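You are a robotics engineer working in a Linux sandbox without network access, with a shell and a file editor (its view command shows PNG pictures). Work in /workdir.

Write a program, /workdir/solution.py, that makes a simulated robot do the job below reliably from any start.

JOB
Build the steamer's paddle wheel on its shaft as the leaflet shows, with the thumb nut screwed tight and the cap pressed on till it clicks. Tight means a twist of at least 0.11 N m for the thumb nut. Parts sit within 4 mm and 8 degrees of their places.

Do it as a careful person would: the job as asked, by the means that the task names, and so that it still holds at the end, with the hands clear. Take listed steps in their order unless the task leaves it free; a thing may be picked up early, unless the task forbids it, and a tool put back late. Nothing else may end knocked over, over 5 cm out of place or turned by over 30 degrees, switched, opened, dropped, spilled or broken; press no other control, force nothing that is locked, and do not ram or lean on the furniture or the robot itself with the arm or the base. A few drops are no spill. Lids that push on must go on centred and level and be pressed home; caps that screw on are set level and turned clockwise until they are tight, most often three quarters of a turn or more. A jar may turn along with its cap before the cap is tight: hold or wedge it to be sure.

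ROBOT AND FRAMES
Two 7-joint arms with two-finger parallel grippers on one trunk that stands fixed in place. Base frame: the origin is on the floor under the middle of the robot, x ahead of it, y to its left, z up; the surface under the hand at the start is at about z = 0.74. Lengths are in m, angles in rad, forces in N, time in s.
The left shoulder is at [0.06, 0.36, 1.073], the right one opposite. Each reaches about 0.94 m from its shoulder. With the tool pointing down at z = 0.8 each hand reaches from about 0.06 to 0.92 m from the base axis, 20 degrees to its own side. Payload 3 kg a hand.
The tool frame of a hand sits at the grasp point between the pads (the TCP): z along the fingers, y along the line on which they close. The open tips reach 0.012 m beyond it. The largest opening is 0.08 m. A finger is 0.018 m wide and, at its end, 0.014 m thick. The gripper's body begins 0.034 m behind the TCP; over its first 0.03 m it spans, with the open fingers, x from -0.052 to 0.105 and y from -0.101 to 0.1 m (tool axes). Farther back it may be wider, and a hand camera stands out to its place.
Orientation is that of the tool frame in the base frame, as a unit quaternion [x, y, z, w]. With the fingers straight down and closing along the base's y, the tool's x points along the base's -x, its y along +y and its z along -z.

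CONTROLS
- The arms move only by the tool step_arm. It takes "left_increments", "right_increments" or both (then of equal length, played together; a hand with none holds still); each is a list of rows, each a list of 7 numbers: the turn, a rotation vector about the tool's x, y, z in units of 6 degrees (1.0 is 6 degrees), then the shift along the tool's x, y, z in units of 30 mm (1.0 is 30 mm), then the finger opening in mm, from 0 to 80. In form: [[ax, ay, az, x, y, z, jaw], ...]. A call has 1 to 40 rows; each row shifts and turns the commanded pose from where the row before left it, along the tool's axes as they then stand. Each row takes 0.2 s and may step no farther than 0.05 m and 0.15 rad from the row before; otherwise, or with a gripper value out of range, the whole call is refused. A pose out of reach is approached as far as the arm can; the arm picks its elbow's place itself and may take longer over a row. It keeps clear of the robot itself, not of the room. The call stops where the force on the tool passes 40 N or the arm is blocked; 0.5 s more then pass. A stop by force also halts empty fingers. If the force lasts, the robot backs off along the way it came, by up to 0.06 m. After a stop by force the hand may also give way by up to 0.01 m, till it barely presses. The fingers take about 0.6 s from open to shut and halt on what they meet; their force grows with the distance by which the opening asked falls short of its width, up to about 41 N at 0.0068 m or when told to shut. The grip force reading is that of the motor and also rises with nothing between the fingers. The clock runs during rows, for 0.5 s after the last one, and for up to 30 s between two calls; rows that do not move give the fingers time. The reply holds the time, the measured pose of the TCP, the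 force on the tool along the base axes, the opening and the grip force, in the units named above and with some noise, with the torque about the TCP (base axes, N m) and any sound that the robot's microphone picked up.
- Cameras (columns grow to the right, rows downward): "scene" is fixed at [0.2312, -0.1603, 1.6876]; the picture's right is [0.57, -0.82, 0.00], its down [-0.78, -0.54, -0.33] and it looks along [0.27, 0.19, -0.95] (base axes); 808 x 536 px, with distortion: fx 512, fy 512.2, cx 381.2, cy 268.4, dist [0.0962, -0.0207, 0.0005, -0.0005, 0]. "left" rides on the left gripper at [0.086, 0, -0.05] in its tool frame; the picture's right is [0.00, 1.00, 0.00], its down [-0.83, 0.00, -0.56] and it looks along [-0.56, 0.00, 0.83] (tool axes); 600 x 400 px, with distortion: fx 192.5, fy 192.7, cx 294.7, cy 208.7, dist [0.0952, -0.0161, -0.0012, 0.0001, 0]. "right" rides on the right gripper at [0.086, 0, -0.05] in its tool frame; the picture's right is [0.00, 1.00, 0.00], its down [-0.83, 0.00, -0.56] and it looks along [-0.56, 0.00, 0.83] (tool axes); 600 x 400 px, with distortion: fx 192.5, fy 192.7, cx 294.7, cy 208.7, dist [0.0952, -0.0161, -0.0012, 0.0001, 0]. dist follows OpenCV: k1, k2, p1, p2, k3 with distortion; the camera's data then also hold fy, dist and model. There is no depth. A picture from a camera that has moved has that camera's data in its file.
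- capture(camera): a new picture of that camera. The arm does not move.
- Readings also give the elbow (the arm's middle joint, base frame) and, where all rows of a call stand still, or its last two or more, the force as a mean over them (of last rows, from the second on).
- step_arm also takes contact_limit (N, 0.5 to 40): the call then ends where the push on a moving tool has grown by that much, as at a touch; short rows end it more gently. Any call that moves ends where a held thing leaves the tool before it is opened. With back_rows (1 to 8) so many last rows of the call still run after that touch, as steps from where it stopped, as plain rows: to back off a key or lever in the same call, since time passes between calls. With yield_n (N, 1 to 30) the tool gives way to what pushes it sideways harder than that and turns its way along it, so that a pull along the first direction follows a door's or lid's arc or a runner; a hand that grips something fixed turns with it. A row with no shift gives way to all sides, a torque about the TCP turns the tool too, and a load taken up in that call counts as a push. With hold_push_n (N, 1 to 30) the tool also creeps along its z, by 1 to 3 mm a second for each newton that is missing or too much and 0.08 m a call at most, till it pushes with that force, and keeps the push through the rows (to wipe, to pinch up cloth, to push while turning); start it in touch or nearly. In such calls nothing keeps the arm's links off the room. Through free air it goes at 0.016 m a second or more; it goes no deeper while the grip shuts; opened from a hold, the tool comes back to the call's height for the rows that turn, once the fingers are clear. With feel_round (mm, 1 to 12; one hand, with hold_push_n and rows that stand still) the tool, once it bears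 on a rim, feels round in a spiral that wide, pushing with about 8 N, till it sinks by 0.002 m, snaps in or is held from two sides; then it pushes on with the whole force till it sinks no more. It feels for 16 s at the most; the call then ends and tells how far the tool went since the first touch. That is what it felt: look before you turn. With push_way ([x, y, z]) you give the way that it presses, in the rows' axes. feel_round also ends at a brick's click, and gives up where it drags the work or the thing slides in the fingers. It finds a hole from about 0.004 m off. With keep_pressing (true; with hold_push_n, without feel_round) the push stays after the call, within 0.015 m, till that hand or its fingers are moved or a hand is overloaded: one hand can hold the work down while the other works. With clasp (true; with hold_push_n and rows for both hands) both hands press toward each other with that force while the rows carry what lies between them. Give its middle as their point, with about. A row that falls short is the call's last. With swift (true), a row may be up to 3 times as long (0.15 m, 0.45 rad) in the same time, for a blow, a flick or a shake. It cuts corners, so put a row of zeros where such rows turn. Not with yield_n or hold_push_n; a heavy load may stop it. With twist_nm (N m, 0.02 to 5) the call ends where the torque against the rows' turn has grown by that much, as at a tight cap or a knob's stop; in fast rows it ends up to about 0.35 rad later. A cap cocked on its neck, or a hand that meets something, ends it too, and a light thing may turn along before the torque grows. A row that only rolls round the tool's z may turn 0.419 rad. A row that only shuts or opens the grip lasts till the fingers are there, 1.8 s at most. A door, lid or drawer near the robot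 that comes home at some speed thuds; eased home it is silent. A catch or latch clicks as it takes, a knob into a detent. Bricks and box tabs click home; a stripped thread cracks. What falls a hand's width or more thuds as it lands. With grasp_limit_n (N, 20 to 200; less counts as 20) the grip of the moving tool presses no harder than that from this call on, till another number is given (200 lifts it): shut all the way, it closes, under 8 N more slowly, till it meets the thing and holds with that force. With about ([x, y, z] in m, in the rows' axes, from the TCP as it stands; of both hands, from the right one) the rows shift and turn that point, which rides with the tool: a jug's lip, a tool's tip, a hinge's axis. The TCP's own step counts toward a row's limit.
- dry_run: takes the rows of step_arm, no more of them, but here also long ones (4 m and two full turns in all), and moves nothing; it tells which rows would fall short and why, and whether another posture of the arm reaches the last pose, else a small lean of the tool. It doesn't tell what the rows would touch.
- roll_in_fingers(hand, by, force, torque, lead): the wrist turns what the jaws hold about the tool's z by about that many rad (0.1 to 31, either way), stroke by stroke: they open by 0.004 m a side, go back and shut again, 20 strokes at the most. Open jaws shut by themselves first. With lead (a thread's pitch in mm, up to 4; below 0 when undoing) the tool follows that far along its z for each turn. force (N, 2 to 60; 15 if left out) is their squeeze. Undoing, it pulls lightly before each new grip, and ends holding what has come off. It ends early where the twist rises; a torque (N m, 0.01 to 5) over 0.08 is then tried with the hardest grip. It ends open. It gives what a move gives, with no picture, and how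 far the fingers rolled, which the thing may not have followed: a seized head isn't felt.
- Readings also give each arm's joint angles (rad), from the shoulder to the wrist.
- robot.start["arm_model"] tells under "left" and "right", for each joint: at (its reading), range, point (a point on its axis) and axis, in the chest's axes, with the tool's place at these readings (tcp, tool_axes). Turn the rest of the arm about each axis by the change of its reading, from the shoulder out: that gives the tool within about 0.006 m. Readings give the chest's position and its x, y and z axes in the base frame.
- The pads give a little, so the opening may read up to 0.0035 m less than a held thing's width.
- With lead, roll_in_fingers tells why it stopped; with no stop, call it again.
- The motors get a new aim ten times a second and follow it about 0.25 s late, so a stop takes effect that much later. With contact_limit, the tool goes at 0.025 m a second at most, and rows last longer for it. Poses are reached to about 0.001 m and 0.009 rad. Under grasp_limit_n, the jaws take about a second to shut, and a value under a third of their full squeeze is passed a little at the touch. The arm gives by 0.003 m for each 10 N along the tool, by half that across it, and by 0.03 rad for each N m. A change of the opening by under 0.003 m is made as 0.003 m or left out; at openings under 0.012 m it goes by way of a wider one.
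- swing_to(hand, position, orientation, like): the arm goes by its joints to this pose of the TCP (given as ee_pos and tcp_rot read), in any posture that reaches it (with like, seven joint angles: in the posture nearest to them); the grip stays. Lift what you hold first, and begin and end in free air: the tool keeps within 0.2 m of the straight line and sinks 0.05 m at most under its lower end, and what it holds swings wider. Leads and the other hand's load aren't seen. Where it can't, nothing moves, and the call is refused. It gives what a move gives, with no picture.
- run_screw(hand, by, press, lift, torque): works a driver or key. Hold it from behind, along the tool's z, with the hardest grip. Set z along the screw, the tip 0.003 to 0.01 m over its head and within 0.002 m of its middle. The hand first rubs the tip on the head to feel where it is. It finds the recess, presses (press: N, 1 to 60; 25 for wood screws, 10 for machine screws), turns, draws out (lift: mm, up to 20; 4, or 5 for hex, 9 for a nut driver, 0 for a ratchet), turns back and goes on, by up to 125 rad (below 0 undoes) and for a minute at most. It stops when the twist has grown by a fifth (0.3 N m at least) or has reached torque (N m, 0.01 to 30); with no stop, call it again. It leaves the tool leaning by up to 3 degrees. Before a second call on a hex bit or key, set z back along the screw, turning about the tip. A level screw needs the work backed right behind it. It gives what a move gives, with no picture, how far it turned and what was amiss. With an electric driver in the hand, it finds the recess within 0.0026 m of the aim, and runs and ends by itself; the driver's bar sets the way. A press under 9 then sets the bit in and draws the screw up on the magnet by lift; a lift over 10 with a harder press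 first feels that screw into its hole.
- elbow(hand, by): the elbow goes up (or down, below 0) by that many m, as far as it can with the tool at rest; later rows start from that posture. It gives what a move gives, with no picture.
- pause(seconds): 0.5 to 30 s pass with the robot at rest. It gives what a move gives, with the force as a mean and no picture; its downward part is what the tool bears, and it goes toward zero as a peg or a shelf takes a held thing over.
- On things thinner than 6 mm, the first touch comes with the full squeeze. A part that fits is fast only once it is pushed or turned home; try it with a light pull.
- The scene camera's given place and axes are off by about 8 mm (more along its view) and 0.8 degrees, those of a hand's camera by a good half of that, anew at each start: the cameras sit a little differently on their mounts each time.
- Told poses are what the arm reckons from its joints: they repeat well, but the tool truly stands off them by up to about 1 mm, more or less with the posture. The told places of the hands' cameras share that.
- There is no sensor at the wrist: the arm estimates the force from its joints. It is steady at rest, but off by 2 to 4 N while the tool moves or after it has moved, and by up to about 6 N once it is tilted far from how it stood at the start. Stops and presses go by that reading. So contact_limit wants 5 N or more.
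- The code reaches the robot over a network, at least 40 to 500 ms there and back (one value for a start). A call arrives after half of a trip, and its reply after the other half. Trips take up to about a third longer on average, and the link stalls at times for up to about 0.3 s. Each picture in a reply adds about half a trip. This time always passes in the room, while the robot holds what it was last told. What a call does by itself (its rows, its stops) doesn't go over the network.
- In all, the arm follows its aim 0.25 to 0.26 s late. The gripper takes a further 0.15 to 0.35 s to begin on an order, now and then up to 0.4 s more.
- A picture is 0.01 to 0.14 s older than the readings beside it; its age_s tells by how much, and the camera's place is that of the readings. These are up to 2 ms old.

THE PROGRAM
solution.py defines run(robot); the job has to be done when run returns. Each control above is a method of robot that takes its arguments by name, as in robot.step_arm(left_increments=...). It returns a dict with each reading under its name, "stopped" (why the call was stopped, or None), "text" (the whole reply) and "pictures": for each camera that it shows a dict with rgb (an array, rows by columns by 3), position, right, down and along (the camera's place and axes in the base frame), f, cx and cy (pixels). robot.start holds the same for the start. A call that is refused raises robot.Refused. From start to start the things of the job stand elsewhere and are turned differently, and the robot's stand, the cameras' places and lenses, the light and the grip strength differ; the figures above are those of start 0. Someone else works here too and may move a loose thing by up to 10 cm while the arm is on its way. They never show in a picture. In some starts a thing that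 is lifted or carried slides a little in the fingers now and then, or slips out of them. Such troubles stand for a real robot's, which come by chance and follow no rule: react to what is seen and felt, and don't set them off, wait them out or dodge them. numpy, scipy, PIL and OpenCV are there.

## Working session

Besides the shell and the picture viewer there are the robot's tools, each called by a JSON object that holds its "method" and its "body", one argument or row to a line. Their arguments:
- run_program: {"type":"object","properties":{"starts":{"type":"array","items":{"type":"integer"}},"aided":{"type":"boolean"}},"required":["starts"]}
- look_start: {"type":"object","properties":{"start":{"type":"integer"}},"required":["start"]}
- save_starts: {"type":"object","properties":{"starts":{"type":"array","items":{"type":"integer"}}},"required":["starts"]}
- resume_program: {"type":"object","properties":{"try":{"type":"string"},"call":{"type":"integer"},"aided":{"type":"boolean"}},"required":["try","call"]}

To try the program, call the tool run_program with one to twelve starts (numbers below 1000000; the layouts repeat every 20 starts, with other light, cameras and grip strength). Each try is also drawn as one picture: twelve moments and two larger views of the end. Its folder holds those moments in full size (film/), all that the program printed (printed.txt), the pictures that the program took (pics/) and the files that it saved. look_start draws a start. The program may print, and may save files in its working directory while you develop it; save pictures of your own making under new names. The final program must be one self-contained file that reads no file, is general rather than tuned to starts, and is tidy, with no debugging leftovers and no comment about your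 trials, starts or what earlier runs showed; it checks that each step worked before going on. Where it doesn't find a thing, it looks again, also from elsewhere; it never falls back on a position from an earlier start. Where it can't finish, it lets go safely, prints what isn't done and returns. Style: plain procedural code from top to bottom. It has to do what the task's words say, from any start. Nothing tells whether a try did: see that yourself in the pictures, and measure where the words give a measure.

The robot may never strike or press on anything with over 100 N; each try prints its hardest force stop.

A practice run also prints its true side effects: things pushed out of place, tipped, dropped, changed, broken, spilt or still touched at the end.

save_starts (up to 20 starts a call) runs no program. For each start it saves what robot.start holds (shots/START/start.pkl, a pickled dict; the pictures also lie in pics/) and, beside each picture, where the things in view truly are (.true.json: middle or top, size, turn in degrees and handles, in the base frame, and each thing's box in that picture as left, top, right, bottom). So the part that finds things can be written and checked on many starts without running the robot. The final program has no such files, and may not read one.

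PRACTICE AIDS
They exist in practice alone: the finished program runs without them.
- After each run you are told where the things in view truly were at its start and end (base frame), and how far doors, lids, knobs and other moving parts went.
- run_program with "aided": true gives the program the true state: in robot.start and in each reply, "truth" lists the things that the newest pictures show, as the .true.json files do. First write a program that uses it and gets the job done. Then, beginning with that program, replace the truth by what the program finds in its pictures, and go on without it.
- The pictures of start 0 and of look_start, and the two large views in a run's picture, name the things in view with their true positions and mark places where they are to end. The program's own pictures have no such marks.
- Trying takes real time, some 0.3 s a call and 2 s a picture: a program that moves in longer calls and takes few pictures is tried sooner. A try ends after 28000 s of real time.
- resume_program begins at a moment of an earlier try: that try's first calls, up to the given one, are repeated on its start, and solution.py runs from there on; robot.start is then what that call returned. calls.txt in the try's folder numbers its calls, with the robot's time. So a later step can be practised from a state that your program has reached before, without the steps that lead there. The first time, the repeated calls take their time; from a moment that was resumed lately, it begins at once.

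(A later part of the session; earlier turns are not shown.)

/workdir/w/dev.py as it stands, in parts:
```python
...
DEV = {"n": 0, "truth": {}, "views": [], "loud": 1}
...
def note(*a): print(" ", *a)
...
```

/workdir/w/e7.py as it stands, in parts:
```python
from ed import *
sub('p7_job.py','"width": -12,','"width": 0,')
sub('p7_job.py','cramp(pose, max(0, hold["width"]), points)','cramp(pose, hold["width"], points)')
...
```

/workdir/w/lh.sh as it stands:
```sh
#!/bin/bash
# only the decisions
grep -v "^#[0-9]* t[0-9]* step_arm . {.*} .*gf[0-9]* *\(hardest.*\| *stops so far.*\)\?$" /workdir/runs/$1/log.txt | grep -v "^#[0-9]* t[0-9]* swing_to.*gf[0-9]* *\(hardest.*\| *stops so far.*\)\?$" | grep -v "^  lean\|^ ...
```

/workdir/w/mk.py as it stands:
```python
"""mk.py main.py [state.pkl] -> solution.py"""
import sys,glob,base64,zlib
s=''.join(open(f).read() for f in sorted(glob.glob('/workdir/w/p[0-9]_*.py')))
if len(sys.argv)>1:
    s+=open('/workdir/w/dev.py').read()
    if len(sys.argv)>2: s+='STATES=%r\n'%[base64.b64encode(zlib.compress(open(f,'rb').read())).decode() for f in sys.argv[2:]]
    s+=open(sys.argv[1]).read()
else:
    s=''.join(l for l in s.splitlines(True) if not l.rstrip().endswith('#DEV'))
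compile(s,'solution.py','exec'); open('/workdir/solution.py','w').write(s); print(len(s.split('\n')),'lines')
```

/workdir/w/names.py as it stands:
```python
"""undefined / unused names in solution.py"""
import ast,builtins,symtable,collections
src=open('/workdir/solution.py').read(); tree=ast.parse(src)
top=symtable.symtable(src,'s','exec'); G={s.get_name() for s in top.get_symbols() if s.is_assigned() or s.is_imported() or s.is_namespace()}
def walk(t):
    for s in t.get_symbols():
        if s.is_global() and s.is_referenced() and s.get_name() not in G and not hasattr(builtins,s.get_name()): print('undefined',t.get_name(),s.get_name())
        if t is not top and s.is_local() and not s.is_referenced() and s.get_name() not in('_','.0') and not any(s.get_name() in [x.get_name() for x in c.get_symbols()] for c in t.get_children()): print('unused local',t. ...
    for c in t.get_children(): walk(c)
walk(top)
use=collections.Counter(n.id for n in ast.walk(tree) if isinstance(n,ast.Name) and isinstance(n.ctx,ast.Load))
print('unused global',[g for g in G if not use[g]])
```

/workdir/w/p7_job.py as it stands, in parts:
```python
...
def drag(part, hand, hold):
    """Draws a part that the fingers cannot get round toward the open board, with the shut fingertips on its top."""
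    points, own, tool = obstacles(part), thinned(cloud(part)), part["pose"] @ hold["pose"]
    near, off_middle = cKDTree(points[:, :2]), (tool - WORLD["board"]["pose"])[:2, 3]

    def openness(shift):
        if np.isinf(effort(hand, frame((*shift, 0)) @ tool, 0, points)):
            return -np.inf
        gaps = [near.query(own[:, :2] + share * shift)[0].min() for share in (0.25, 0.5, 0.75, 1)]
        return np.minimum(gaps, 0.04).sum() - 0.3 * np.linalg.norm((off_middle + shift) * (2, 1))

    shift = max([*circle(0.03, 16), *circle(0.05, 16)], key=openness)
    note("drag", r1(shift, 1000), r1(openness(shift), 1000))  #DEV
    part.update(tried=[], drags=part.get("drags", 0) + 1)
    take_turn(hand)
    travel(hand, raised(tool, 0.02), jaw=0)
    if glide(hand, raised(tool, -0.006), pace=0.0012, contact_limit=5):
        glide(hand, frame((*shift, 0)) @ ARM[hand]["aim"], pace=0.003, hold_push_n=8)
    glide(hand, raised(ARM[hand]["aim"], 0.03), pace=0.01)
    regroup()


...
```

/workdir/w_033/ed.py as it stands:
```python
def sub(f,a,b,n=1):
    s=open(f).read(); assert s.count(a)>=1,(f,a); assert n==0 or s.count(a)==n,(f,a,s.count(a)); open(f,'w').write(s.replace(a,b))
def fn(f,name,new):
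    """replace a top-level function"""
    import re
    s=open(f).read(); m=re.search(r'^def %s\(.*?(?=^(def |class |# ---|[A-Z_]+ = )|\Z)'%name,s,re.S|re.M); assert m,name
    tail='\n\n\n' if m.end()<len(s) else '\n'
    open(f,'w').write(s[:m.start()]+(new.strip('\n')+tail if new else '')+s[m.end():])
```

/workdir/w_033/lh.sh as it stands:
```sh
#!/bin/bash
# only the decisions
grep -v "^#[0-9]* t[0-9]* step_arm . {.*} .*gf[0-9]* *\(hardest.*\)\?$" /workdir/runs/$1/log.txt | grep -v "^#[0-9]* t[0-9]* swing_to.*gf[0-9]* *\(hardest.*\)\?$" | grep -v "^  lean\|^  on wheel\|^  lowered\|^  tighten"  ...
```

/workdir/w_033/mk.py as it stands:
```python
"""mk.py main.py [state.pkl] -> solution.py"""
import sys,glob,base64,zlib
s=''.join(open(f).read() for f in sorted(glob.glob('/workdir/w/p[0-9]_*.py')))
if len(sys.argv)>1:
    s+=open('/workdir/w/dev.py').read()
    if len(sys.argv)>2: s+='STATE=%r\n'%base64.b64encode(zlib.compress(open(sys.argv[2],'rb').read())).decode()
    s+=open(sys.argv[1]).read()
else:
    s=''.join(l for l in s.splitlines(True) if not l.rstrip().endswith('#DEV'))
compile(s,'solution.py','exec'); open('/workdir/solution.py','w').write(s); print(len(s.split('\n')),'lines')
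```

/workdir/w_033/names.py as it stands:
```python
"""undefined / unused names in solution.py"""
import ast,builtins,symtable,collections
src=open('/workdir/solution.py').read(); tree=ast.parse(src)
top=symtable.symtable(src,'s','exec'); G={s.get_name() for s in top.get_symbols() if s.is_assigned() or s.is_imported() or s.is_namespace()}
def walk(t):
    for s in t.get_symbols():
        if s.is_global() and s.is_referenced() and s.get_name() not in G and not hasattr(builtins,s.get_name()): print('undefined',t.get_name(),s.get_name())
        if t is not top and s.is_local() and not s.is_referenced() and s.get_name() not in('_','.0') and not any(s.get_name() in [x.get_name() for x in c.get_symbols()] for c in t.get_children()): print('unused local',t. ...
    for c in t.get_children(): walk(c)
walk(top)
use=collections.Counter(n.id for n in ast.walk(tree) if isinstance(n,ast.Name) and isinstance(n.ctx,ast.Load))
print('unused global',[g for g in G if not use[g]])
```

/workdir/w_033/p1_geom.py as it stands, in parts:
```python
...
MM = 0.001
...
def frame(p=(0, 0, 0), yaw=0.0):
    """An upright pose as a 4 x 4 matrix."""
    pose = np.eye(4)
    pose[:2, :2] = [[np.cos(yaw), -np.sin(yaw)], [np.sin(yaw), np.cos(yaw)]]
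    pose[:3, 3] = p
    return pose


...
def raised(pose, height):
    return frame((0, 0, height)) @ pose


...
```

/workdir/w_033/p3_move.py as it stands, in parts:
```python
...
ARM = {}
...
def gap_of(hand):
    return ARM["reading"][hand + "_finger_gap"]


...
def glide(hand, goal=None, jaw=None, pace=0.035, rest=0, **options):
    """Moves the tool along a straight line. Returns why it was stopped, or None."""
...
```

```bash
cd /workdir/w; python3 - <<'E'
from ed import *
sub('p7_job.py','''        glide(hand, frame((*shift, 0)) @ ARM[hand]["aim"], pace=0.003, hold_push_n=8)
''','''        pressed = raised(ARM[hand]["aim"], -2 * MM)
        glide(hand, pressed)
        note("pressed", ARM["reading"][hand + "_contact_force"])  #DEV
        ARM[hand]["aim"] = pressed
        glide(hand, frame((*shift, 0)) @ pressed, pace=0.003, contact_limit=18)
        note("dragged", ARM["reading"][hand + "_contact_force"], gap_of(hand))  #DEV
''')
E
python3 mk.py m12.py ../runs/033_start538/state_sb196.pkl ../runs/033_start529/state_sb315.pkl ../runs/033_start531/state_sb326.pkl ../runs/033_start532/state_sb587.pkl ../runs/033_start527/state_sb652.pkl
```

```text
1991 lines
```

{"method": "resume_program", "body": {
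  "try": "033_start529",
  "call": 315,
  "aided": true
}}

```text
start 529: the program ran to its end; ended at 1583 s after 346 calls; force stops 0; side effects: none; picture: runs/036_start529/film.png
truly, at the start (base frame, m): wheel shaft stand middle [0.501, 0.01, 0.827], turned 26.0 degrees; wheel rim middle [0.497, 0.231, 0.758], turned -71.0 degrees; wheel rim middle [0.706, 0.238, 0.758], turned -166.0 degrees; spacer sleeve middle [0.526, 0.11, 0.773], turned 128.0 degrees; paddle board middle [0.531, -0.193, 0.787], turned -91.0 degrees; paddle board middle [0.591, -0.194, 0.787], turned -91.0 degrees; paddle board middle [0.651, -0.195, 0.787], turned -91.0 degrees; paddle board middle [0.711, -0.195, 0.787], turned -91.0 degrees; paddle board middle [0.53, -0.265, 0.787], turned -91.0 degrees; paddle board middle [0.59, -0.266, 0.787], turned -91.0 degrees; paddle board middle [0.65, -0.267, 0.787], turned -91.0 degrees; paddle board middle [0.71, -0.267, 0.787], turned -91.0 degrees; belt pulley middle [0.619, 0.051, 0.755], turned -85.0 degrees; thrust collar middle [0.498, -0.089, 0.754], turned 31.0 degrees; thumb nut middle [0.599, -0.032, 0.756], turned -89.0 degrees; shaft cap middle [0.672, -0.062, 0.757], turned -4.0 degrees
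truly, at the end (base frame, m): wheel shaft stand middle [0.502, 0.058, 0.827], turned -74.0 degrees; wheel rim middle [0.502, 0.058, 0.784], turned -164.0 degrees; wheel rim middle [0.502, 0.058, 0.85], turned -164.0 degrees; spacer sleeve middle [0.502, 0.058, 0.817], turned 21.0 degrees; paddle board middle [0.544, 0.035, 0.811], turned -29.0 degrees; paddle board middle [0.46, 0.082, 0.811], turned 151.0 degrees; paddle board middle [0.515, 0.012, 0.811], turned -74.0 degrees; paddle board middle [0.548, 0.071, 0.811], turned 16.0 degrees; paddle board middle [0.489, 0.105, 0.811], turned 106.0 degrees; paddle board middle [0.526, 0.1, 0.811], turned 60.0 degrees; paddle board middle [0.456, 0.045, 0.811], turned -164.0 degrees; paddle board middle [0.479, 0.017, 0.811], turned -119.0 degrees; belt pulley middle [0.502, 0.058, 0.865], turned -74.0 degrees; thrust collar middle [0.502, 0.058, 0.876], turned -178.0 degrees; thumb nut middle [0.502, 0.058, 0.889], turned 48.0 degrees; shaft cap middle [0.502, 0.058, 0.905], turned 3.0 degrees
#482 Setback: the rim is not where it was.
left 0 ['  cap 12 149.0', '== saved 15 at call 659 t1582']
```

```bash
cd /workdir/w; ./lh.sh $(ls ../runs | tail -1) | head -32
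```

```text
  TRUTH #321 paddle at [642. -39. 759.] off [-0.  -0.4  0.1] tilt 90
  lost ['paddle']
  hunted paddle [642.5 -39.9 759.5] [642.3 -39.7 759.7] 89.8 [117.   85.8] truth off [-0.3  0.7 -0.7] tilt 90
  grasp paddle right 17.3 False 0 [ 642.3  -39.7  773.9   -0.     0.  -180. ]
  drag [ -0.  -50.6] 14.4
  TRUTH #361 paddle at [640. -41. 751.] off [-2.3 -1.3 -8.7] tilt 90
  lost ['paddle']
  hunted paddle [640.4 -41.2 752. ] [640.6 -41.5 751.3] 88.7 [95.8 87.3] truth off [-0.6  0.5 -0.3] tilt 90
  grasp paddle right 52.2 False 0 [ 640.6  -41.5  765.2   -0.    -0.  -180. ]
  drag [ -0.  -50.6] 12.0
#395 t840 step_arm r {'contact_limit': 5} p[641.3 -41.2 766. ] F[-0.3  0.7 -1.2] Tz0.21 gap0.0 gf33 stopped in row 18 (right hand): the force on the t
  pressed [-1.2, 0.0, 2.5]
  dragged [0.8, 1.2, 5.0] 0.0
  TRUTH #403 paddle at [641. -86. 751.] off [  0.4 -44.5  -0.3] tilt 90
  lost ['paddle']
  hunted paddle [641.5 -86.3 751.9] [641.4 -86.  751.7] 89.7 [105.6  91.5] truth off [-0.4  0.  -0.7] tilt 90
  grasp paddle right 16.1 True 34 [ 651.2 -105.8  765.     1.5    1.5  115.3]
#440 t962 step_arm r {'contact_limit': 5} p[ 651.4 -105.4  761.5] F[ 1.9  0.9 -0.5] Tz0.01 gap45.5 gf0 stopped in row 8 (right hand): the force on the
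  meet 0.7 [-8.9  2.6 -3.7] [ 1.7 -5.7 -8.1]
  TRUTH #452 paddle held at [ 510.  -11. 1017.] off [-0.9  0.   0.1] tilt 155
  TRUTH #463 paddle held at [545.  31. 972.] off [-0.2  0.4 -1.5] tilt 180
  TRUTH #465 paddle held at [545.  31. 846.] off [-0.1  0.7 -2.2] tilt 179
  TRUTH #467 paddle held at [546.  31. 830.] off [ 0.5  0.5 -1.8] tilt 179
  TRUTH #472 paddle at [545.  31. 811.] off [-0.2  0.3 -2.4] tilt 180
== saved 10 at call 472 t1015
  grasp rim left 0.1 False 25 [705.6 237.6 769.    0.   -0.  -53.4]
  TRUTH #482 rim at [634. 210. 758.] off [-71.6 -27.6   0. ] tilt 0
Setback: the rim is not where it was.
== saved sb482 at call 482 t1044
  lost ['rim']
  hunted rim [635.2 209.9 759. ] [634.4 209.6 759. ] 0.1 [62.  83.1] truth off [-0.4  0.4 -1. ] tilt 0
  grasp rim left 0.1 False 25 [634.3 209.6 769.6  -0.    0.  -99.3]
```

```bash
ps aux --sort=-%cpu | head -6 | cut -c1-200; uptime; free -m; cd /workdir/runs/036_start529; ls -la --time-style=full-iso | awk '{print $7, $9}' | sort | cut -c1-8,19- | tr '\n' ';'; ls pics | wc -l; ls -la --time-style=full-iso pics | sed -n '4p;5p;$p'
```

```text
USER       PID %CPU %MEM    VSZ   RSS TTY      STAT START   TIME COMMAND
root         1  0.3  0.3  66104 14100 ?        S<Ll Dec25   2:33 /process_api --firecracker-init --addr 0.0.0.0:2024 --max-ws-buffer-size 32768 --block-local-connections --log-vsock-port 5002 --contro
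root      9656  0.2  0.0      0     0 ?        I    03:35   0:20 [kdamond.0]
root        15  0.0  0.0      0     0 ?        I    Dec25   0:09 [rcu_preempt]
root        43  0.0  0.0      0     0 ?        SN   Dec25   0:08 [khugepaged]
 05:57:18 up 12:55,  0 users,  load average: 0.00, 0.03, 0.08
               total        used        free      shared  buff/cache   available
Mem:            3984         327        3691          13         180        3657
Swap:              0           0           0
 ;00:00:00 calls.txt;00:00:00 film.png;05:19:03 ..;05:19:03 solution.py;05:39:41 state_10.pkl;05:40:16 state_sb482.pkl;05:42:20 hunts.pkl;05:44:02 state_11.pkl;05:46:10 state_12.pkl;05:47:57 state_13.pkl;05:54:51 state_14.pkl;05:55:32 pics;05:55:32 views.pkl;05:55:33 fits.pkl;05:55:49 state_15.pkl;05:55:51 log.txt;05:55:51 printed.txt;05:55:51 state_end.pkl;05:56:48 film;05:56:48 .;156
-rw-r--r-- 1 agent agent    275 1970-01-01 00:00:00.000000000 +0000 363_right.json
-rw-r--r-- 1 agent agent 357555 1970-01-01 00:00:00.000000000 +0000 363_right.png
-rw-r--r-- 1 agent agent 331749 1970-01-01 00:00:00.000000000 +0000 712_left.png
```

```bash
cd /workdir/w; python3 mk.py; grep -c "note(\|DEV" ../solution.py; python3 names.py | grep -v "unused local"; awk 'length>120' ../solution.py; mkdir -p ../w_037; cp p?_*.py ../w_037
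```

```text
1839 lines
0
unused global []
```

{"method": "run_program", "body": {
  "starts": [600,601,602,603,604,605,606,607,608,609,610,611]
}}

```text
start 600: the program ran to its end; ended at 838 s after 389 calls; force stops 0; side effects: none; picture: runs/037_start600/film.png
truly, at the start (base frame, m): wheel shaft stand middle [0.503, 0.006, 0.827], turned -45.0 degrees; wheel rim middle [0.465, 0.251, 0.758], turned -93.0 degrees; wheel rim middle [0.608, 0.236, 0.758], turned -83.0 degrees; spacer sleeve middle [0.514, 0.104, 0.773], turned 153.0 degrees; paddle board middle [0.432, -0.166, 0.787], turned -93.0 degrees; paddle board middle [0.492, -0.169, 0.787], turned -93.0 degrees; paddle board middle [0.552, -0.172, 0.787], turned -93.0 degrees; paddle board middle [0.612, -0.175, 0.787], turned -93.0 degrees; paddle board middle [0.429, -0.238, 0.787], turned -93.0 degrees; paddle board middle [0.489, -0.241, 0.787], turned -93.0 degrees; paddle board middle [0.549, -0.244, 0.787], turned -93.0 degrees; paddle board middle [0.609, -0.247, 0.787], turned -93.0 degrees; belt pulley middle [0.652, 0.052, 0.755], turned 120.0 degrees; thrust collar middle [0.398, 0.072, 0.754], turned -35.0 degrees; thumb nut middle [0.614, -0.131, 0.756], turned -5.0 degrees; shaft cap middle [0.582, 0.128, 0.757], turned -81.0 degrees
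truly, at the end (base frame, m): wheel shaft stand middle [0.519, 0.006, 0.827], turned -148.0 degrees; wheel rim middle [0.519, 0.006, 0.784], turned 122.0 degrees; wheel rim middle [0.519, 0.006, 0.85], turned -148.0 degrees; spacer sleeve middle [0.519, 0.006, 0.817], turned 53.0 degrees; paddle board middle [0.56, 0.031, 0.811], turned 32.0 degrees; paddle board middle [0.494, 0.047, 0.811], turned 122.0 degrees; paddle board middle [0.473, 0.017, 0.811], turned 167.0 degrees; paddle board middle [0.508, -0.04, 0.811], turned -103.0 degrees; paddle board middle [0.566, -0.005, 0.811], turned -13.0 degrees; paddle board middle [0.53, 0.053, 0.811], turned 77.0 degrees; paddle board middle [0.544, -0.035, 0.811], turned -59.0 degrees; paddle board middle [0.478, -0.019, 0.811], turned -149.0 degrees; belt pulley middle [0.519, 0.006, 0.865], turned 122.0 degrees; thrust collar middle [0.519, 0.006, 0.876], turned -93.0 degrees; thumb nut middle [0.519, 0.006, 0.889], turned -3.0 degrees; shaft cap middle [0.519, 0.006, 0.905], turned -34.0 degrees
The paddle wheel is built.

start 601: the program ran to its end; ended at 1084 s after 454 calls; force stops 0; side effects: none; picture: runs/037_start601/film.png
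truly, at the start (base frame, m): wheel shaft stand middle [0.634, 0.162, 0.827], turned 9.0 degrees; wheel rim middle [0.472, 0.377, 0.758], turned -89.0 degrees; wheel rim middle [0.64, 0.369, 0.758], turned 79.0 degrees; spacer sleeve middle [0.472, 0.252, 0.773], turned -21.0 degrees; paddle board middle [0.509, -0.06, 0.787], turned -89.0 degrees; paddle board middle [0.569, -0.059, 0.787], turned -89.0 degrees; paddle board middle [0.629, -0.059, 0.787], turned -89.0 degrees; paddle board middle [0.689, -0.058, 0.787], turned -89.0 degrees; paddle board middle [0.51, -0.132, 0.787], turned -89.0 degrees; paddle board middle [0.57, -0.131, 0.787], turned -89.0 degrees; paddle board middle [0.63, -0.131, 0.787], turned -89.0 degrees; paddle board middle [0.69, -0.13, 0.787], turned -89.0 degrees; belt pulley middle [0.487, 0.092, 0.755], turned 146.0 degrees; thrust collar middle [0.642, 0.246, 0.754], turned 14.0 degrees; thumb nut middle [0.464, 0.157, 0.756], turned -10.0 degrees; shaft cap middle [0.524, 0.16, 0.757], turned -133.0 degrees
truly, at the end (base frame, m): wheel shaft stand middle [0.634, 0.162, 0.827], turned 177.0 degrees; wheel rim middle [0.635, 0.162, 0.85], turned 178.0 degrees; wheel rim middle [0.635, 0.162, 0.784], turned 178.0 degrees; spacer sleeve middle [0.635, 0.162, 0.817], turned 144.0 degrees; paddle board middle [0.602, 0.197, 0.811], turned 133.0 degrees; paddle board middle [0.633, 0.114, 0.811], turned -92.0 degrees; paddle board middle [0.667, 0.127, 0.811], turned -47.0 degrees; paddle board middle [0.637, 0.21, 0.811], turned 88.0 degrees; paddle board middle [0.587, 0.164, 0.811], turned 178.0 degrees; paddle board middle [0.599, 0.129, 0.811], turned -137.0 degrees; paddle board middle [0.683, 0.16, 0.811], turned -2.0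 degrees; paddle board middle [0.67, 0.195, 0.811], turned 43.0 degrees; belt pulley middle [0.635, 0.162, 0.865], turned 88.0 degrees; thrust collar middle [0.634, 0.162, 0.876], turned 146.0 degrees; thumb nut middle [0.634, 0.162, 0.889], turned -27.0 degrees; shaft cap middle [0.634, 0.162, 0.905], turned -135.0 degrees
Setback: the collar is not where it was.
The paddle wheel is built.

start 602: the program ran to its end; ended at 1114 s after 471 calls; force stops 0; side effects: none; picture: runs/037_start602/film.png
truly, at the start (base frame, m): wheel shaft stand middle [0.455, -0.045, 0.827], turned -118.0 degrees; wheel rim middle [0.379, 0.13, 0.758], turned 30.0 degrees; wheel rim middle [0.569, 0.177, 0.758], turned -86.0 degrees; spacer sleeve middle [0.379, -0.166, 0.773], turned -144.0 degrees; paddle board middle [0.37, -0.214, 0.787], turned -96.0 degrees; paddle board middle [0.43, -0.22, 0.787], turned -96.0 degrees; paddle board middle [0.49, -0.227, 0.787], turned -96.0 degrees; paddle board middle [0.549, -0.233, 0.787], turned -96.0 degrees; paddle board middle [0.363, -0.286, 0.787], turned -96.0 degrees; paddle board middle [0.422, -0.292, 0.787], turned -96.0 degrees; paddle board middle [0.482, -0.298, 0.787], turned -96.0 degrees; paddle board middle [0.542, -0.305, 0.787], turned -96.0 degrees; belt pulley middle [0.345, -0.105, 0.755], turned -10.0 degrees; thrust collar middle [0.547, -0.144, 0.754], turned -123.0 degrees; thumb nut middle [0.608, -0.043, 0.756], turned -174.0 degrees; shaft cap middle [0.426, -0.165, 0.757], turned 136.0 degrees
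truly, at the end (base frame, m): wheel shaft stand middle [0.463, -0.031, 0.827], turned 142.0 degrees; wheel rim middle [0.463, -0.032, 0.784], turned -129.0 degrees; wheel rim middle [0.463, -0.032, 0.85], turned -39.0 degrees; spacer sleeve middle [0.464, -0.031, 0.817], turned 141.0 degrees; paddle board middle [0.494, 0.006, 0.811], turned 51.0 degrees; paddle board middle [0.458, 0.016, 0.811], turned 96.0 degrees; paddle board middle [0.501, -0.061, 0.811], turned -39.0 degrees; paddle board middle [0.468, -0.079, 0.811], turned -84.0 degrees; paddle board middle [0.511, -0.026, 0.811], turned 6.0 degrees; paddle board middle [0.426, -0.001, 0.811], turned 141.0 degrees; paddle board middle [0.416, -0.037, 0.811], turned -174.0 degrees; paddle board middle [0.433, -0.069, 0.811], turned -129.0 degrees; belt pulley middle [0.463, -0.032, 0.865], turned -128.0 degrees; thrust collar middle [0.463, -0.031, 0.876], turned 4.0 degrees; thumb nut middle [0.463, -0.031, 0.889], turned 117.0 degrees; shaft cap middle [0.463, -0.031, 0.905], turned -53.0 degrees
Setback: the rim is not where it was.
The paddle wheel is built.

start 603: the program ran to its end; ended at 890 s after 421 calls; force stops 0; side effects: none; picture: runs/037_start603/film.png
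truly, at the start (base frame, m): wheel shaft stand middle [0.569, -0.021, 0.827], turned 83.0 degrees; wheel rim middle [0.547, 0.192, 0.758], turned -90.0 degrees; wheel rim middle [0.701, 0.197, 0.758], turned -6.0 degrees; spacer sleeve middle [0.708, -0.092, 0.773], turned -114.0 degrees; paddle board middle [0.535, -0.226, 0.787], turned -90.0 degrees; paddle board middle [0.595, -0.226, 0.787], turned -90.0 degrees; paddle board middle [0.655, -0.226, 0.787], turned -90.0 degrees; paddle board middle [0.715, -0.226, 0.787], turned -90.0 degrees; paddle board middle [0.535, -0.298, 0.787], turned -90.0 degrees; paddle board middle [0.595, -0.298, 0.787], turned -90.0 degrees; paddle board middle [0.655, -0.298, 0.787], turned -90.0 degrees; paddle board middle [0.715, -0.298, 0.787], turned -90.0 degrees; belt pulley middle [0.739, 0.055, 0.755], turned -14.0 degrees; thrust collar middle [0.751, -0.071, 0.754], turned -29.0 degrees; thumb nut middle [0.652, -0.026, 0.756], turned -105.0 degrees; shaft cap middle [0.503, 0.073, 0.757], turned 127.0 degrees
truly, at the end (base frame, m): wheel shaft stand middle [0.569, -0.023, 0.827], turned -25.0 degrees; wheel rim middle [0.569, -0.023, 0.784], turned 157.0 degrees; wheel rim middle [0.569, -0.023, 0.85], turned -23.0 degrees; spacer sleeve middle [0.57, -0.023, 0.817], turned 161.0 degrees; paddle board middle [0.614, -0.005, 0.811], turned 22.0 degrees; paddle board middle [0.552, 0.021, 0.811], turned 112.0 degrees; paddle board middle [0.588, -0.067, 0.811], turned -68.0 degrees; paddle board middle [0.551, -0.067, 0.811], turned -113.0 degrees; paddle board middle [0.614, -0.042, 0.811], turned -23.0 degrees; paddle board middle [0.588, 0.021, 0.811], turned 67.0 degrees; paddle board middle [0.525, -0.005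, 0.811], turned 157.0 degrees; paddle board middle [0.525, -0.041, 0.811], turned -158.0 degrees; belt pulley middle [0.569, -0.023, 0.865], turned -114.0 degrees; thrust collar middle [0.569, -0.024, 0.876], turned 21.0 degrees; thumb nut middle [0.569, -0.023, 0.889], turned 172.0 degrees; shaft cap middle [0.569, -0.023, 0.905], turned -32.0 degrees
The paddle wheel is built.

start 604: the program ran to its end; ended at 951 s after 422 calls; force stops 0; side effects: none; picture: runs/037_start604/film.png
truly, at the start (base frame, m): wheel shaft stand middle [0.743, -0.043, 0.827], turned 11.0 degrees; wheel rim middle [0.553, 0.188, 0.758], turned -91.0 degrees; wheel rim middle [0.735, 0.171, 0.758], turned 86.0 degrees; spacer sleeve middle [0.542, -0.133, 0.773], turned -124.0 degrees; paddle board middle [0.534, -0.23, 0.787], turned -91.0 degrees; paddle board middle [0.594, -0.231, 0.787], turned -91.0 degrees; paddle board middle [0.654, -0.232, 0.787], turned -91.0 degrees; paddle board middle [0.714, -0.233, 0.787], turned -91.0 degrees; paddle board middle [0.533, -0.302, 0.787], turned -91.0 degrees; paddle board middle [0.593, -0.303, 0.787], turned -91.0 degrees; paddle board middle [0.653, -0.304, 0.787], turned -91.0 degrees; paddle board middle [0.713, -0.305, 0.787], turned -91.0 degrees; belt pulley middle [0.503, 0.063, 0.755], turned -132.0 degrees; thrust collar middle [0.641, 0.043, 0.754], turned 148.0 degrees; thumb nut middle [0.593, 0.029, 0.756], turned -74.0 degrees; shaft cap middle [0.751, -0.267, 0.757], turned -20.0 degrees
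truly, at the end (base frame, m): wheel shaft stand middle [0.743, -0.041, 0.827], turned -177.0 degrees; wheel rim middle [0.743, -0.041, 0.85], turned -88.0 degrees; wheel rim middle [0.743, -0.04, 0.784], turned -88.0 degrees; spacer sleeve middle [0.743, -0.04, 0.817], turned 88.0 degrees; paddle board middle [0.708, -0.008, 0.811], turned 137.0 degrees; paddle board middle [0.744, -0.088, 0.811], turned -88.0 degrees; paddle board middle [0.778, -0.073, 0.811], turned -43.0 degrees; paddle board middle [0.741, 0.007, 0.811], turned 92.0 degrees; paddle board middle [0.695, -0.042, 0.811], turned -178.0 degrees; paddle board middle [0.71, -0.076, 0.811], turned -133.0 degrees; paddle board middle [0.791, -0.039, 0.811], turned 2.0 degrees; paddle board middle [0.775, -0.006, 0.811], turned 47.0 degrees; belt pulley middle [0.743, -0.041, 0.865], turned -177.0 degrees; thrust collar middle [0.743, -0.041, 0.876], turned -134.0 degrees; thumb nut middle [0.743, -0.041, 0.889], turned -101.0 degrees; shaft cap middle [0.743, -0.041, 0.905], turned 42.0 degrees
The paddle wheel is built.

start 605: the program ran to its end; ended at 865 s after 391 calls; force stops 0; side effects: none; picture: runs/037_start605/film.png
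truly, at the start (base frame, m): wheel shaft stand middle [0.612, 0.141, 0.827], turned 5.0 degrees; wheel rim middle [0.416, 0.377, 0.758], turned 138.0 degrees; wheel rim middle [0.625, 0.312, 0.758], turned 8.0 degrees; spacer sleeve middle [0.401, 0.169, 0.773], turned 71.0 degrees; paddle board middle [0.435, -0.026, 0.787], turned -90.0 degrees; paddle board middle [0.495, -0.026, 0.787], turned -90.0 degrees; paddle board middle [0.555, -0.026, 0.787], turned -90.0 degrees; paddle board middle [0.615, -0.026, 0.787], turned -90.0 degrees; paddle board middle [0.435, -0.098, 0.787], turned -90.0 degrees; paddle board middle [0.495, -0.098, 0.787], turned -90.0 degrees; paddle board middle [0.555, -0.098, 0.787], turned -90.0 degrees; paddle board middle [0.615, -0.098, 0.787], turned -90.0 degrees; belt pulley middle [0.395, 0.05, 0.755], turned 145.0 degrees; thrust collar middle [0.404, 0.211, 0.754], turned -118.0 degrees; thumb nut middle [0.662, -0.012, 0.756], turned -77.0 degrees; shaft cap middle [0.441, 0.147, 0.757], turned -50.0 degrees
truly, at the end (base frame, m): wheel shaft stand middle [0.59, 0.163, 0.827], turned -145.0 degrees; wheel rim middle [0.59, 0.163, 0.85], turned 127.0 degrees; wheel rim middle [0.59, 0.163, 0.784], turned -143.0 degrees; spacer sleeve middle [0.59, 0.163, 0.817], turned -72.0 degrees; paddle board middle [0.619, 0.124, 0.811], turned -53.0 degrees; paddle board middle [0.583, 0.115, 0.811], turned -98.0 degrees; paddle board middle [0.638, 0.156, 0.811], turned -9.0 degrees; paddle board middle [0.629, 0.191, 0.811], turned 37.0 degrees; paddle board middle [0.552, 0.134, 0.811], turned -144.0 degrees; paddle board middle [0.543, 0.17, 0.811], turned 172.0 degrees; paddle board middle [0.561, 0.201, 0.811], turned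 127.0 degrees; paddle board middle [0.597, 0.21, 0.811], turned 81.0 degrees; belt pulley middle [0.59, 0.163, 0.865], turned 126.0 degrees; thrust collar middle [0.59, 0.162, 0.876], turned -156.0 degrees; thumb nut middle [0.59, 0.163, 0.889], turned -8.0 degrees; shaft cap middle [0.59, 0.163, 0.905], turned 2.0 degrees
The paddle wheel is built.

start 606: the program ran to its end; ended at 914 s after 408 calls; force stops 0; side effects: none; picture: runs/037_start606/film.png
truly, at the start (base frame, m): wheel shaft stand middle [0.638, 0.085, 0.827], turned -88.0 degrees; wheel rim middle [0.602, 0.252, 0.758], turned -94.0 degrees; wheel rim middle [0.763, 0.216, 0.758], turned -88.0 degrees; spacer sleeve middle [0.773, 0.1, 0.773], turned -59.0 degrees; paddle board middle [0.563, -0.164, 0.787], turned -94.0 degrees; paddle board middle [0.623, -0.168, 0.787], turned -94.0 degrees; paddle board middle [0.683, -0.172, 0.787], turned -94.0 degrees; paddle board middle [0.743, -0.176, 0.787], turned -94.0 degrees; paddle board middle [0.558, -0.236, 0.787], turned -94.0 degrees; paddle board middle [0.618, -0.24, 0.787], turned -94.0 degrees; paddle board middle [0.678, -0.244, 0.787], turned -94.0 degrees; paddle board middle [0.738, -0.248, 0.787], turned -94.0 degrees; belt pulley middle [0.785, -0.075, 0.755], turned 8.0 degrees; thrust collar middle [0.73, -0.091, 0.754], turned -147.0 degrees; thumb nut middle [0.548, -0.006, 0.756], turned 31.0 degrees; shaft cap middle [0.623, -0.012, 0.757], turned -65.0 degrees
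truly, at the end (base frame, m): wheel shaft stand middle [0.637, 0.084, 0.827], turned 117.0 degrees; wheel rim middle [0.637, 0.084, 0.784], turned 119.0 degrees; wheel rim middle [0.637, 0.084, 0.85], turned -61.0 degrees; spacer sleeve middle [0.637, 0.084, 0.817], turned 135.0 degrees; paddle board middle [0.66, 0.042, 0.811], turned -61.0 degrees; paddle board middle [0.624, 0.038, 0.811], turned -106.0 degrees; paddle board middle [0.679, 0.107, 0.811], turned 29.0 degrees; paddle board middle [0.65, 0.13, 0.811], turned 74.0 degrees; paddle board middle [0.595, 0.061, 0.811], turned -151.0 degrees; paddle board middle [0.683, 0.071, 0.811], turned -16.0 degrees; paddle board middle [0.591, 0.098, 0.811], turned 164.0 degrees; paddle board middle [0.614, 0.126, 0.811], turned 119.0 degrees; belt pulley middle [0.637, 0.084, 0.865], turned 27.0 degrees; thrust collar middle [0.637, 0.084, 0.876], turned -149.0 degrees; thumb nut middle [0.637, 0.084, 0.889], turned -15.0 degrees; shaft cap middle [0.637, 0.084, 0.905], turned -67.0 degrees
The paddle wheel is built.

start 607: the program ran to its end; ended at 1207 s after 529 calls; force stops 0; side effects: pw rim2 is still touched; picture: runs/037_start607/film.png
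truly, at the start (base frame, m): wheel shaft stand middle [0.462, 0.002, 0.827], turned 10.0 degrees; wheel rim middle [0.503, 0.247, 0.758], turned -90.0 degrees; wheel rim middle [0.647, 0.239, 0.758], turned -80.0 degrees; spacer sleeve middle [0.571, 0.068, 0.773], turned 3.0 degrees; paddle board middle [0.49, -0.171, 0.787], turned -90.0 degrees; paddle board middle [0.55, -0.171, 0.787], turned -90.0 degrees; paddle board middle [0.61, -0.171, 0.787], turned -90.0 degrees; paddle board middle [0.67, -0.171, 0.787], turned -90.0 degrees; paddle board middle [0.49, -0.243, 0.787], turned -90.0 degrees; paddle board middle [0.55, -0.243, 0.787], turned -90.0 degrees; paddle board middle [0.61, -0.243, 0.787], turned -90.0 degrees; paddle board middle [0.67, -0.243, 0.787], turned -90.0 degrees; belt pulley middle [0.557, 0.012, 0.755], turned -179.0 degrees; thrust collar middle [0.625, -0.09, 0.754], turned -134.0 degrees; thumb nut middle [0.507, -0.095, 0.756], turned 161.0 degrees; shaft cap middle [0.475, 0.153, 0.757], turned -29.0 degrees
truly, at the end (base frame, m): wheel shaft stand middle [0.647, 0.304, 0.827], turned -32.0 degrees; wheel rim middle [0.647, 0.304, 0.784], turned -121.0 degrees; wheel rim middle [0.647, 0.304, 0.85], turned -32.0 degrees; spacer sleeve middle [0.647, 0.304, 0.817], turned -73.0 degrees; paddle board middle [0.635, 0.35, 0.811], turned 103.0 degrees; paddle board middle [0.6, 0.292, 0.811], turned -167.0 degrees; paddle board middle [0.622, 0.263, 0.811], turned -121.0 degrees; paddle board middle [0.671, 0.345, 0.811], turned 58.0 degrees; paddle board middle [0.606, 0.329, 0.811], turned 148.0 degrees; paddle board middle [0.693, 0.315, 0.811], turned 13.0 degrees; belt pulley middle [0.647, 0.304, 0.865], turned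 -122.0 degrees; thrust collar middle [0.647, 0.303, 0.876], turned -74.0 degrees; thumb nut middle [0.647, 0.304, 0.889], turned -126.0 degrees; shaft cap middle [0.475, 0.153, 0.757], turned -29.0 degrees; paddle wheel work board middle [0.571, 0.019, 0.751], turned -90.0 degrees; paddle wheel leaflet middle [0.897, 0.042, 0.873], turned -91.0 degrees
Stopped: the thumb nut does not come tight.
The left hand is not clear: the hand met something on its way down.
Not fitted: nut, cap.

start 608: the program ran to its end; ended at 951 s after 403 calls; force stops 0; side effects: none; picture: runs/037_start608/film.png
truly, at the start (base frame, m): wheel shaft stand middle [0.524, 0.158, 0.827], turned -39.0 degrees; wheel rim middle [0.495, 0.398, 0.758], turned -154.0 degrees; wheel rim middle [0.683, 0.392, 0.758], turned -78.0 degrees; spacer sleeve middle [0.654, 0.099, 0.773], turned -179.0 degrees; paddle board middle [0.543, -0.024, 0.787], turned -88.0 degrees; paddle board middle [0.603, -0.022, 0.787], turned -88.0 degrees; paddle board middle [0.663, -0.019, 0.787], turned -88.0 degrees; paddle board middle [0.723, -0.017, 0.787], turned -88.0 degrees; paddle board middle [0.545, -0.096, 0.787], turned -88.0 degrees; paddle board middle [0.605, -0.094, 0.787], turned -88.0 degrees; paddle board middle [0.665, -0.091, 0.787], turned -88.0 degrees; paddle board middle [0.725, -0.089, 0.787], turned -88.0 degrees; belt pulley middle [0.752, 0.126, 0.755], turned 94.0 degrees; thrust collar middle [0.664, 0.215, 0.754], turned -172.0 degrees; thumb nut middle [0.502, 0.263, 0.756], turned 36.0 degrees; shaft cap middle [0.551, 0.029, 0.757], turned 8.0 degrees
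truly, at the end (base frame, m): wheel shaft stand middle [0.525, 0.16, 0.827], turned 37.0 degrees; wheel rim middle [0.525, 0.16, 0.784], turned -143.0 degrees; wheel rim middle [0.525, 0.16, 0.85], turned -143.0 degrees; spacer sleeve middle [0.525, 0.16, 0.817], turned -97.0 degrees; paddle board middle [0.496, 0.198, 0.811], turned 128.0 degrees; paddle board middle [0.531, 0.207, 0.811], turned 82.0 degrees; paddle board middle [0.554, 0.121, 0.811], turned -53.0 degrees; paddle board middle [0.572, 0.153, 0.811], turned -8.0 degrees; paddle board middle [0.477, 0.166, 0.811], turned 172.0 degrees; paddle board middle [0.487, 0.13, 0.811], turned -143.0 degrees; paddle board middle [0.518, 0.112, 0.811], turned -98.0 degrees; paddle board middle [0.563, 0.189, 0.811], turned 37.0 degrees; belt pulley middle [0.525, 0.16, 0.865], turned 37.0 degrees; thrust collar middle [0.525, 0.16, 0.876], turned -126.0 degrees; thumb nut middle [0.525, 0.16, 0.889], turned 29.0 degrees; shaft cap middle [0.525, 0.16, 0.905], turned 1.0 degrees
The paddle wheel is built.

start 609: the program ran to its end; ended at 947 s after 433 calls; force stops 0; side effects: none; picture: runs/037_start609/film.png
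truly, at the start (base frame, m): wheel shaft stand middle [0.501, 0.01, 0.827], turned 26.0 degrees; wheel rim middle [0.497, 0.231, 0.758], turned -71.0 degrees; wheel rim middle [0.706, 0.238, 0.758], turned -166.0 degrees; spacer sleeve middle [0.526, 0.11, 0.773], turned 128.0 degrees; paddle board middle [0.531, -0.193, 0.787], turned -91.0 degrees; paddle board middle [0.591, -0.194, 0.787], turned -91.0 degrees; paddle board middle [0.651, -0.195, 0.787], turned -91.0 degrees; paddle board middle [0.711, -0.195, 0.787], turned -91.0 degrees; paddle board middle [0.53, -0.265, 0.787], turned -91.0 degrees; paddle board middle [0.59, -0.266, 0.787], turned -91.0 degrees; paddle board middle [0.65, -0.267, 0.787], turned -91.0 degrees; paddle board middle [0.71, -0.267, 0.787], turned -91.0 degrees; belt pulley middle [0.619, 0.051, 0.755], turned -85.0 degrees; thrust collar middle [0.498, -0.089, 0.754], turned 31.0 degrees; thumb nut middle [0.599, -0.032, 0.756], turned -89.0 degrees; shaft cap middle [0.672, -0.062, 0.757], turned -4.0 degrees
truly, at the end (base frame, m): wheel shaft stand middle [0.5, 0.008, 0.827], turned -80.0 degrees; wheel rim middle [0.5, 0.007, 0.784], turned -170.0 degrees; wheel rim middle [0.5, 0.007, 0.85], turned -170.0 degrees; spacer sleeve middle [0.5, 0.007, 0.817], turned 16.0 degrees; paddle board middle [0.547, 0.016, 0.811], turned 10.0 degrees; paddle board middle [0.491, 0.055, 0.811], turned 100.0 degrees; paddle board middle [0.527, 0.047, 0.811], turned 55.0 degrees; paddle board middle [0.453, -0.001, 0.811], turned -170.0 degrees; paddle board middle [0.539, -0.02, 0.811], turned -35.0 degrees; paddle board middle [0.46, 0.035, 0.811], turned 145.0 degrees; paddle board middle [0.508, -0.04, 0.811], turned -80.0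 degrees; paddle board middle [0.473, -0.032, 0.811], turned -125.0 degrees; belt pulley middle [0.5, 0.007, 0.865], turned -80.0 degrees; thrust collar middle [0.5, 0.008, 0.876], turned 176.0 degrees; thumb nut middle [0.5, 0.008, 0.889], turned 45.0 degrees; shaft cap middle [0.5, 0.008, 0.905], turned -9.0 degrees
The paddle wheel is built.

start 610: the program ran to its end; ended at 845 s after 391 calls; force stops 0; side effects: none; picture: runs/037_start610/film.png
truly, at the start (base frame, m): wheel shaft stand middle [0.707, -0.039, 0.827], turned -153.0 degrees; wheel rim middle [0.623, 0.214, 0.758], turned -95.0 degrees; wheel rim middle [0.766, 0.192, 0.758], turned -85.0 degrees; spacer sleeve middle [0.776, -0.143, 0.773], turned 36.0 degrees; paddle board middle [0.571, -0.201, 0.787], turned -95.0 degrees; paddle board middle [0.631, -0.207, 0.787], turned -95.0 degrees; paddle board middle [0.691, -0.213, 0.787], turned -95.0 degrees; paddle board middle [0.75, -0.218, 0.787], turned -95.0 degrees; paddle board middle [0.564, -0.273, 0.787], turned -95.0 degrees; paddle board middle [0.624, -0.279, 0.787], turned -95.0 degrees; paddle board middle [0.684, -0.284, 0.787], turned -95.0 degrees; paddle board middle [0.744, -0.29, 0.787], turned -95.0 degrees; belt pulley middle [0.562, 0.003, 0.755], turned -140.0 degrees; thrust collar middle [0.68, 0.082, 0.754], turned -37.0 degrees; thumb nut middle [0.553, 0.069, 0.756], turned -119.0 degrees; shaft cap middle [0.672, -0.156, 0.757], turned -38.0 degrees
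truly, at the end (base frame, m): wheel shaft stand middle [0.714, -0.026, 0.827], turned 59.0 degrees; wheel rim middle [0.714, -0.026, 0.85], turned -120.0 degrees; wheel rim middle [0.714, -0.026, 0.784], turned 150.0 degrees; spacer sleeve middle [0.714, -0.026, 0.817], turned 105.0 degrees; paddle board middle [0.668, -0.038, 0.811], turned -166.0 degrees; paddle board middle [0.689, -0.067, 0.811], turned -121.0 degrees; paddle board middle [0.76, -0.013, 0.811], turned 14.0 degrees; paddle board middle [0.702, 0.021, 0.811], turned 104.0 degrees; paddle board middle [0.726, -0.072, 0.811], turned -75.0 degrees; paddle board middle [0.755, -0.05, 0.811], turned -31.0 degrees; paddle board middle [0.738, 0.016, 0.811], turned 59.0 degrees; paddle board middle [0.672, -0.001, 0.811], turned 149.0 degrees; belt pulley middle [0.714, -0.025, 0.865], turned 149.0 degrees; thrust collar middle [0.714, -0.025, 0.876], turned 7.0 degrees; thumb nut middle [0.714, -0.026, 0.889], turned -151.0 degrees; shaft cap middle [0.714, -0.026, 0.905], turned -38.0 degrees
The paddle wheel is built.

start 611: the program ran to its end; ended at 1041 s after 404 calls; force stops 0; side effects: none; picture: runs/037_start611/film.png
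truly, at the start (base frame, m): wheel shaft stand middle [0.507, 0.0, 0.827], turned -62.0 degrees; wheel rim middle [0.437, 0.179, 0.758], turned -11.0 degrees; wheel rim middle [0.641, 0.234, 0.758], turned -80.0 degrees; spacer sleeve middle [0.692, -0.065, 0.773], turned 31.0 degrees; paddle board middle [0.485, -0.176, 0.787], turned -90.0 degrees; paddle board middle [0.545, -0.176, 0.787], turned -90.0 degrees; paddle board middle [0.605, -0.176, 0.787], turned -90.0 degrees; paddle board middle [0.665, -0.176, 0.787], turned -90.0 degrees; paddle board middle [0.485, -0.248, 0.787], turned -90.0 degrees; paddle board middle [0.545, -0.248, 0.787], turned -90.0 degrees; paddle board middle [0.605, -0.248, 0.787], turned -90.0 degrees; paddle board middle [0.665, -0.248, 0.787], turned -90.0 degrees; belt pulley middle [0.654, 0.029, 0.755], turned -43.0 degrees; thrust collar middle [0.668, 0.096, 0.754], turned -163.0 degrees; thumb nut middle [0.599, -0.046, 0.756], turned -36.0 degrees; shaft cap middle [0.712, 0.041, 0.757], turned -133.0 degrees
truly, at the end (base frame, m): wheel shaft stand middle [0.513, 0.0, 0.827], turned -166.0 degrees; wheel rim middle [0.513, 0.0, 0.784], turned -77.0 degrees; wheel rim middle [0.513, 0.0, 0.85], turned -77.0 degrees; spacer sleeve middle [0.513, 0.0, 0.817], turned -76.0 degrees; paddle board middle [0.56, 0.011, 0.811], turned 13.0 degrees; paddle board middle [0.502, 0.047, 0.811], turned 103.0 degrees; paddle board middle [0.538, 0.041, 0.811], turned 58.0 degrees; paddle board middle [0.466, -0.01, 0.811], turned -167.0 degrees; paddle board middle [0.554, -0.025, 0.811], turned -32.0 degrees; paddle board middle [0.472, 0.026, 0.811], turned 148.0 degrees; paddle board middle [0.524, -0.046, 0.811], turned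 -77.0 degrees; paddle board middle [0.488, -0.04, 0.811], turned -122.0 degrees; belt pulley middle [0.513, 0.0, 0.865], turned 14.0 degrees; thrust collar middle [0.513, 0.0, 0.876], turned -164.0 degrees; thumb nut middle [0.513, 0.0, 0.889], turned 35.0 degrees; shaft cap middle [0.513, 0.0, 0.905], turned -151.0 degrees
The paddle wheel is built.
```

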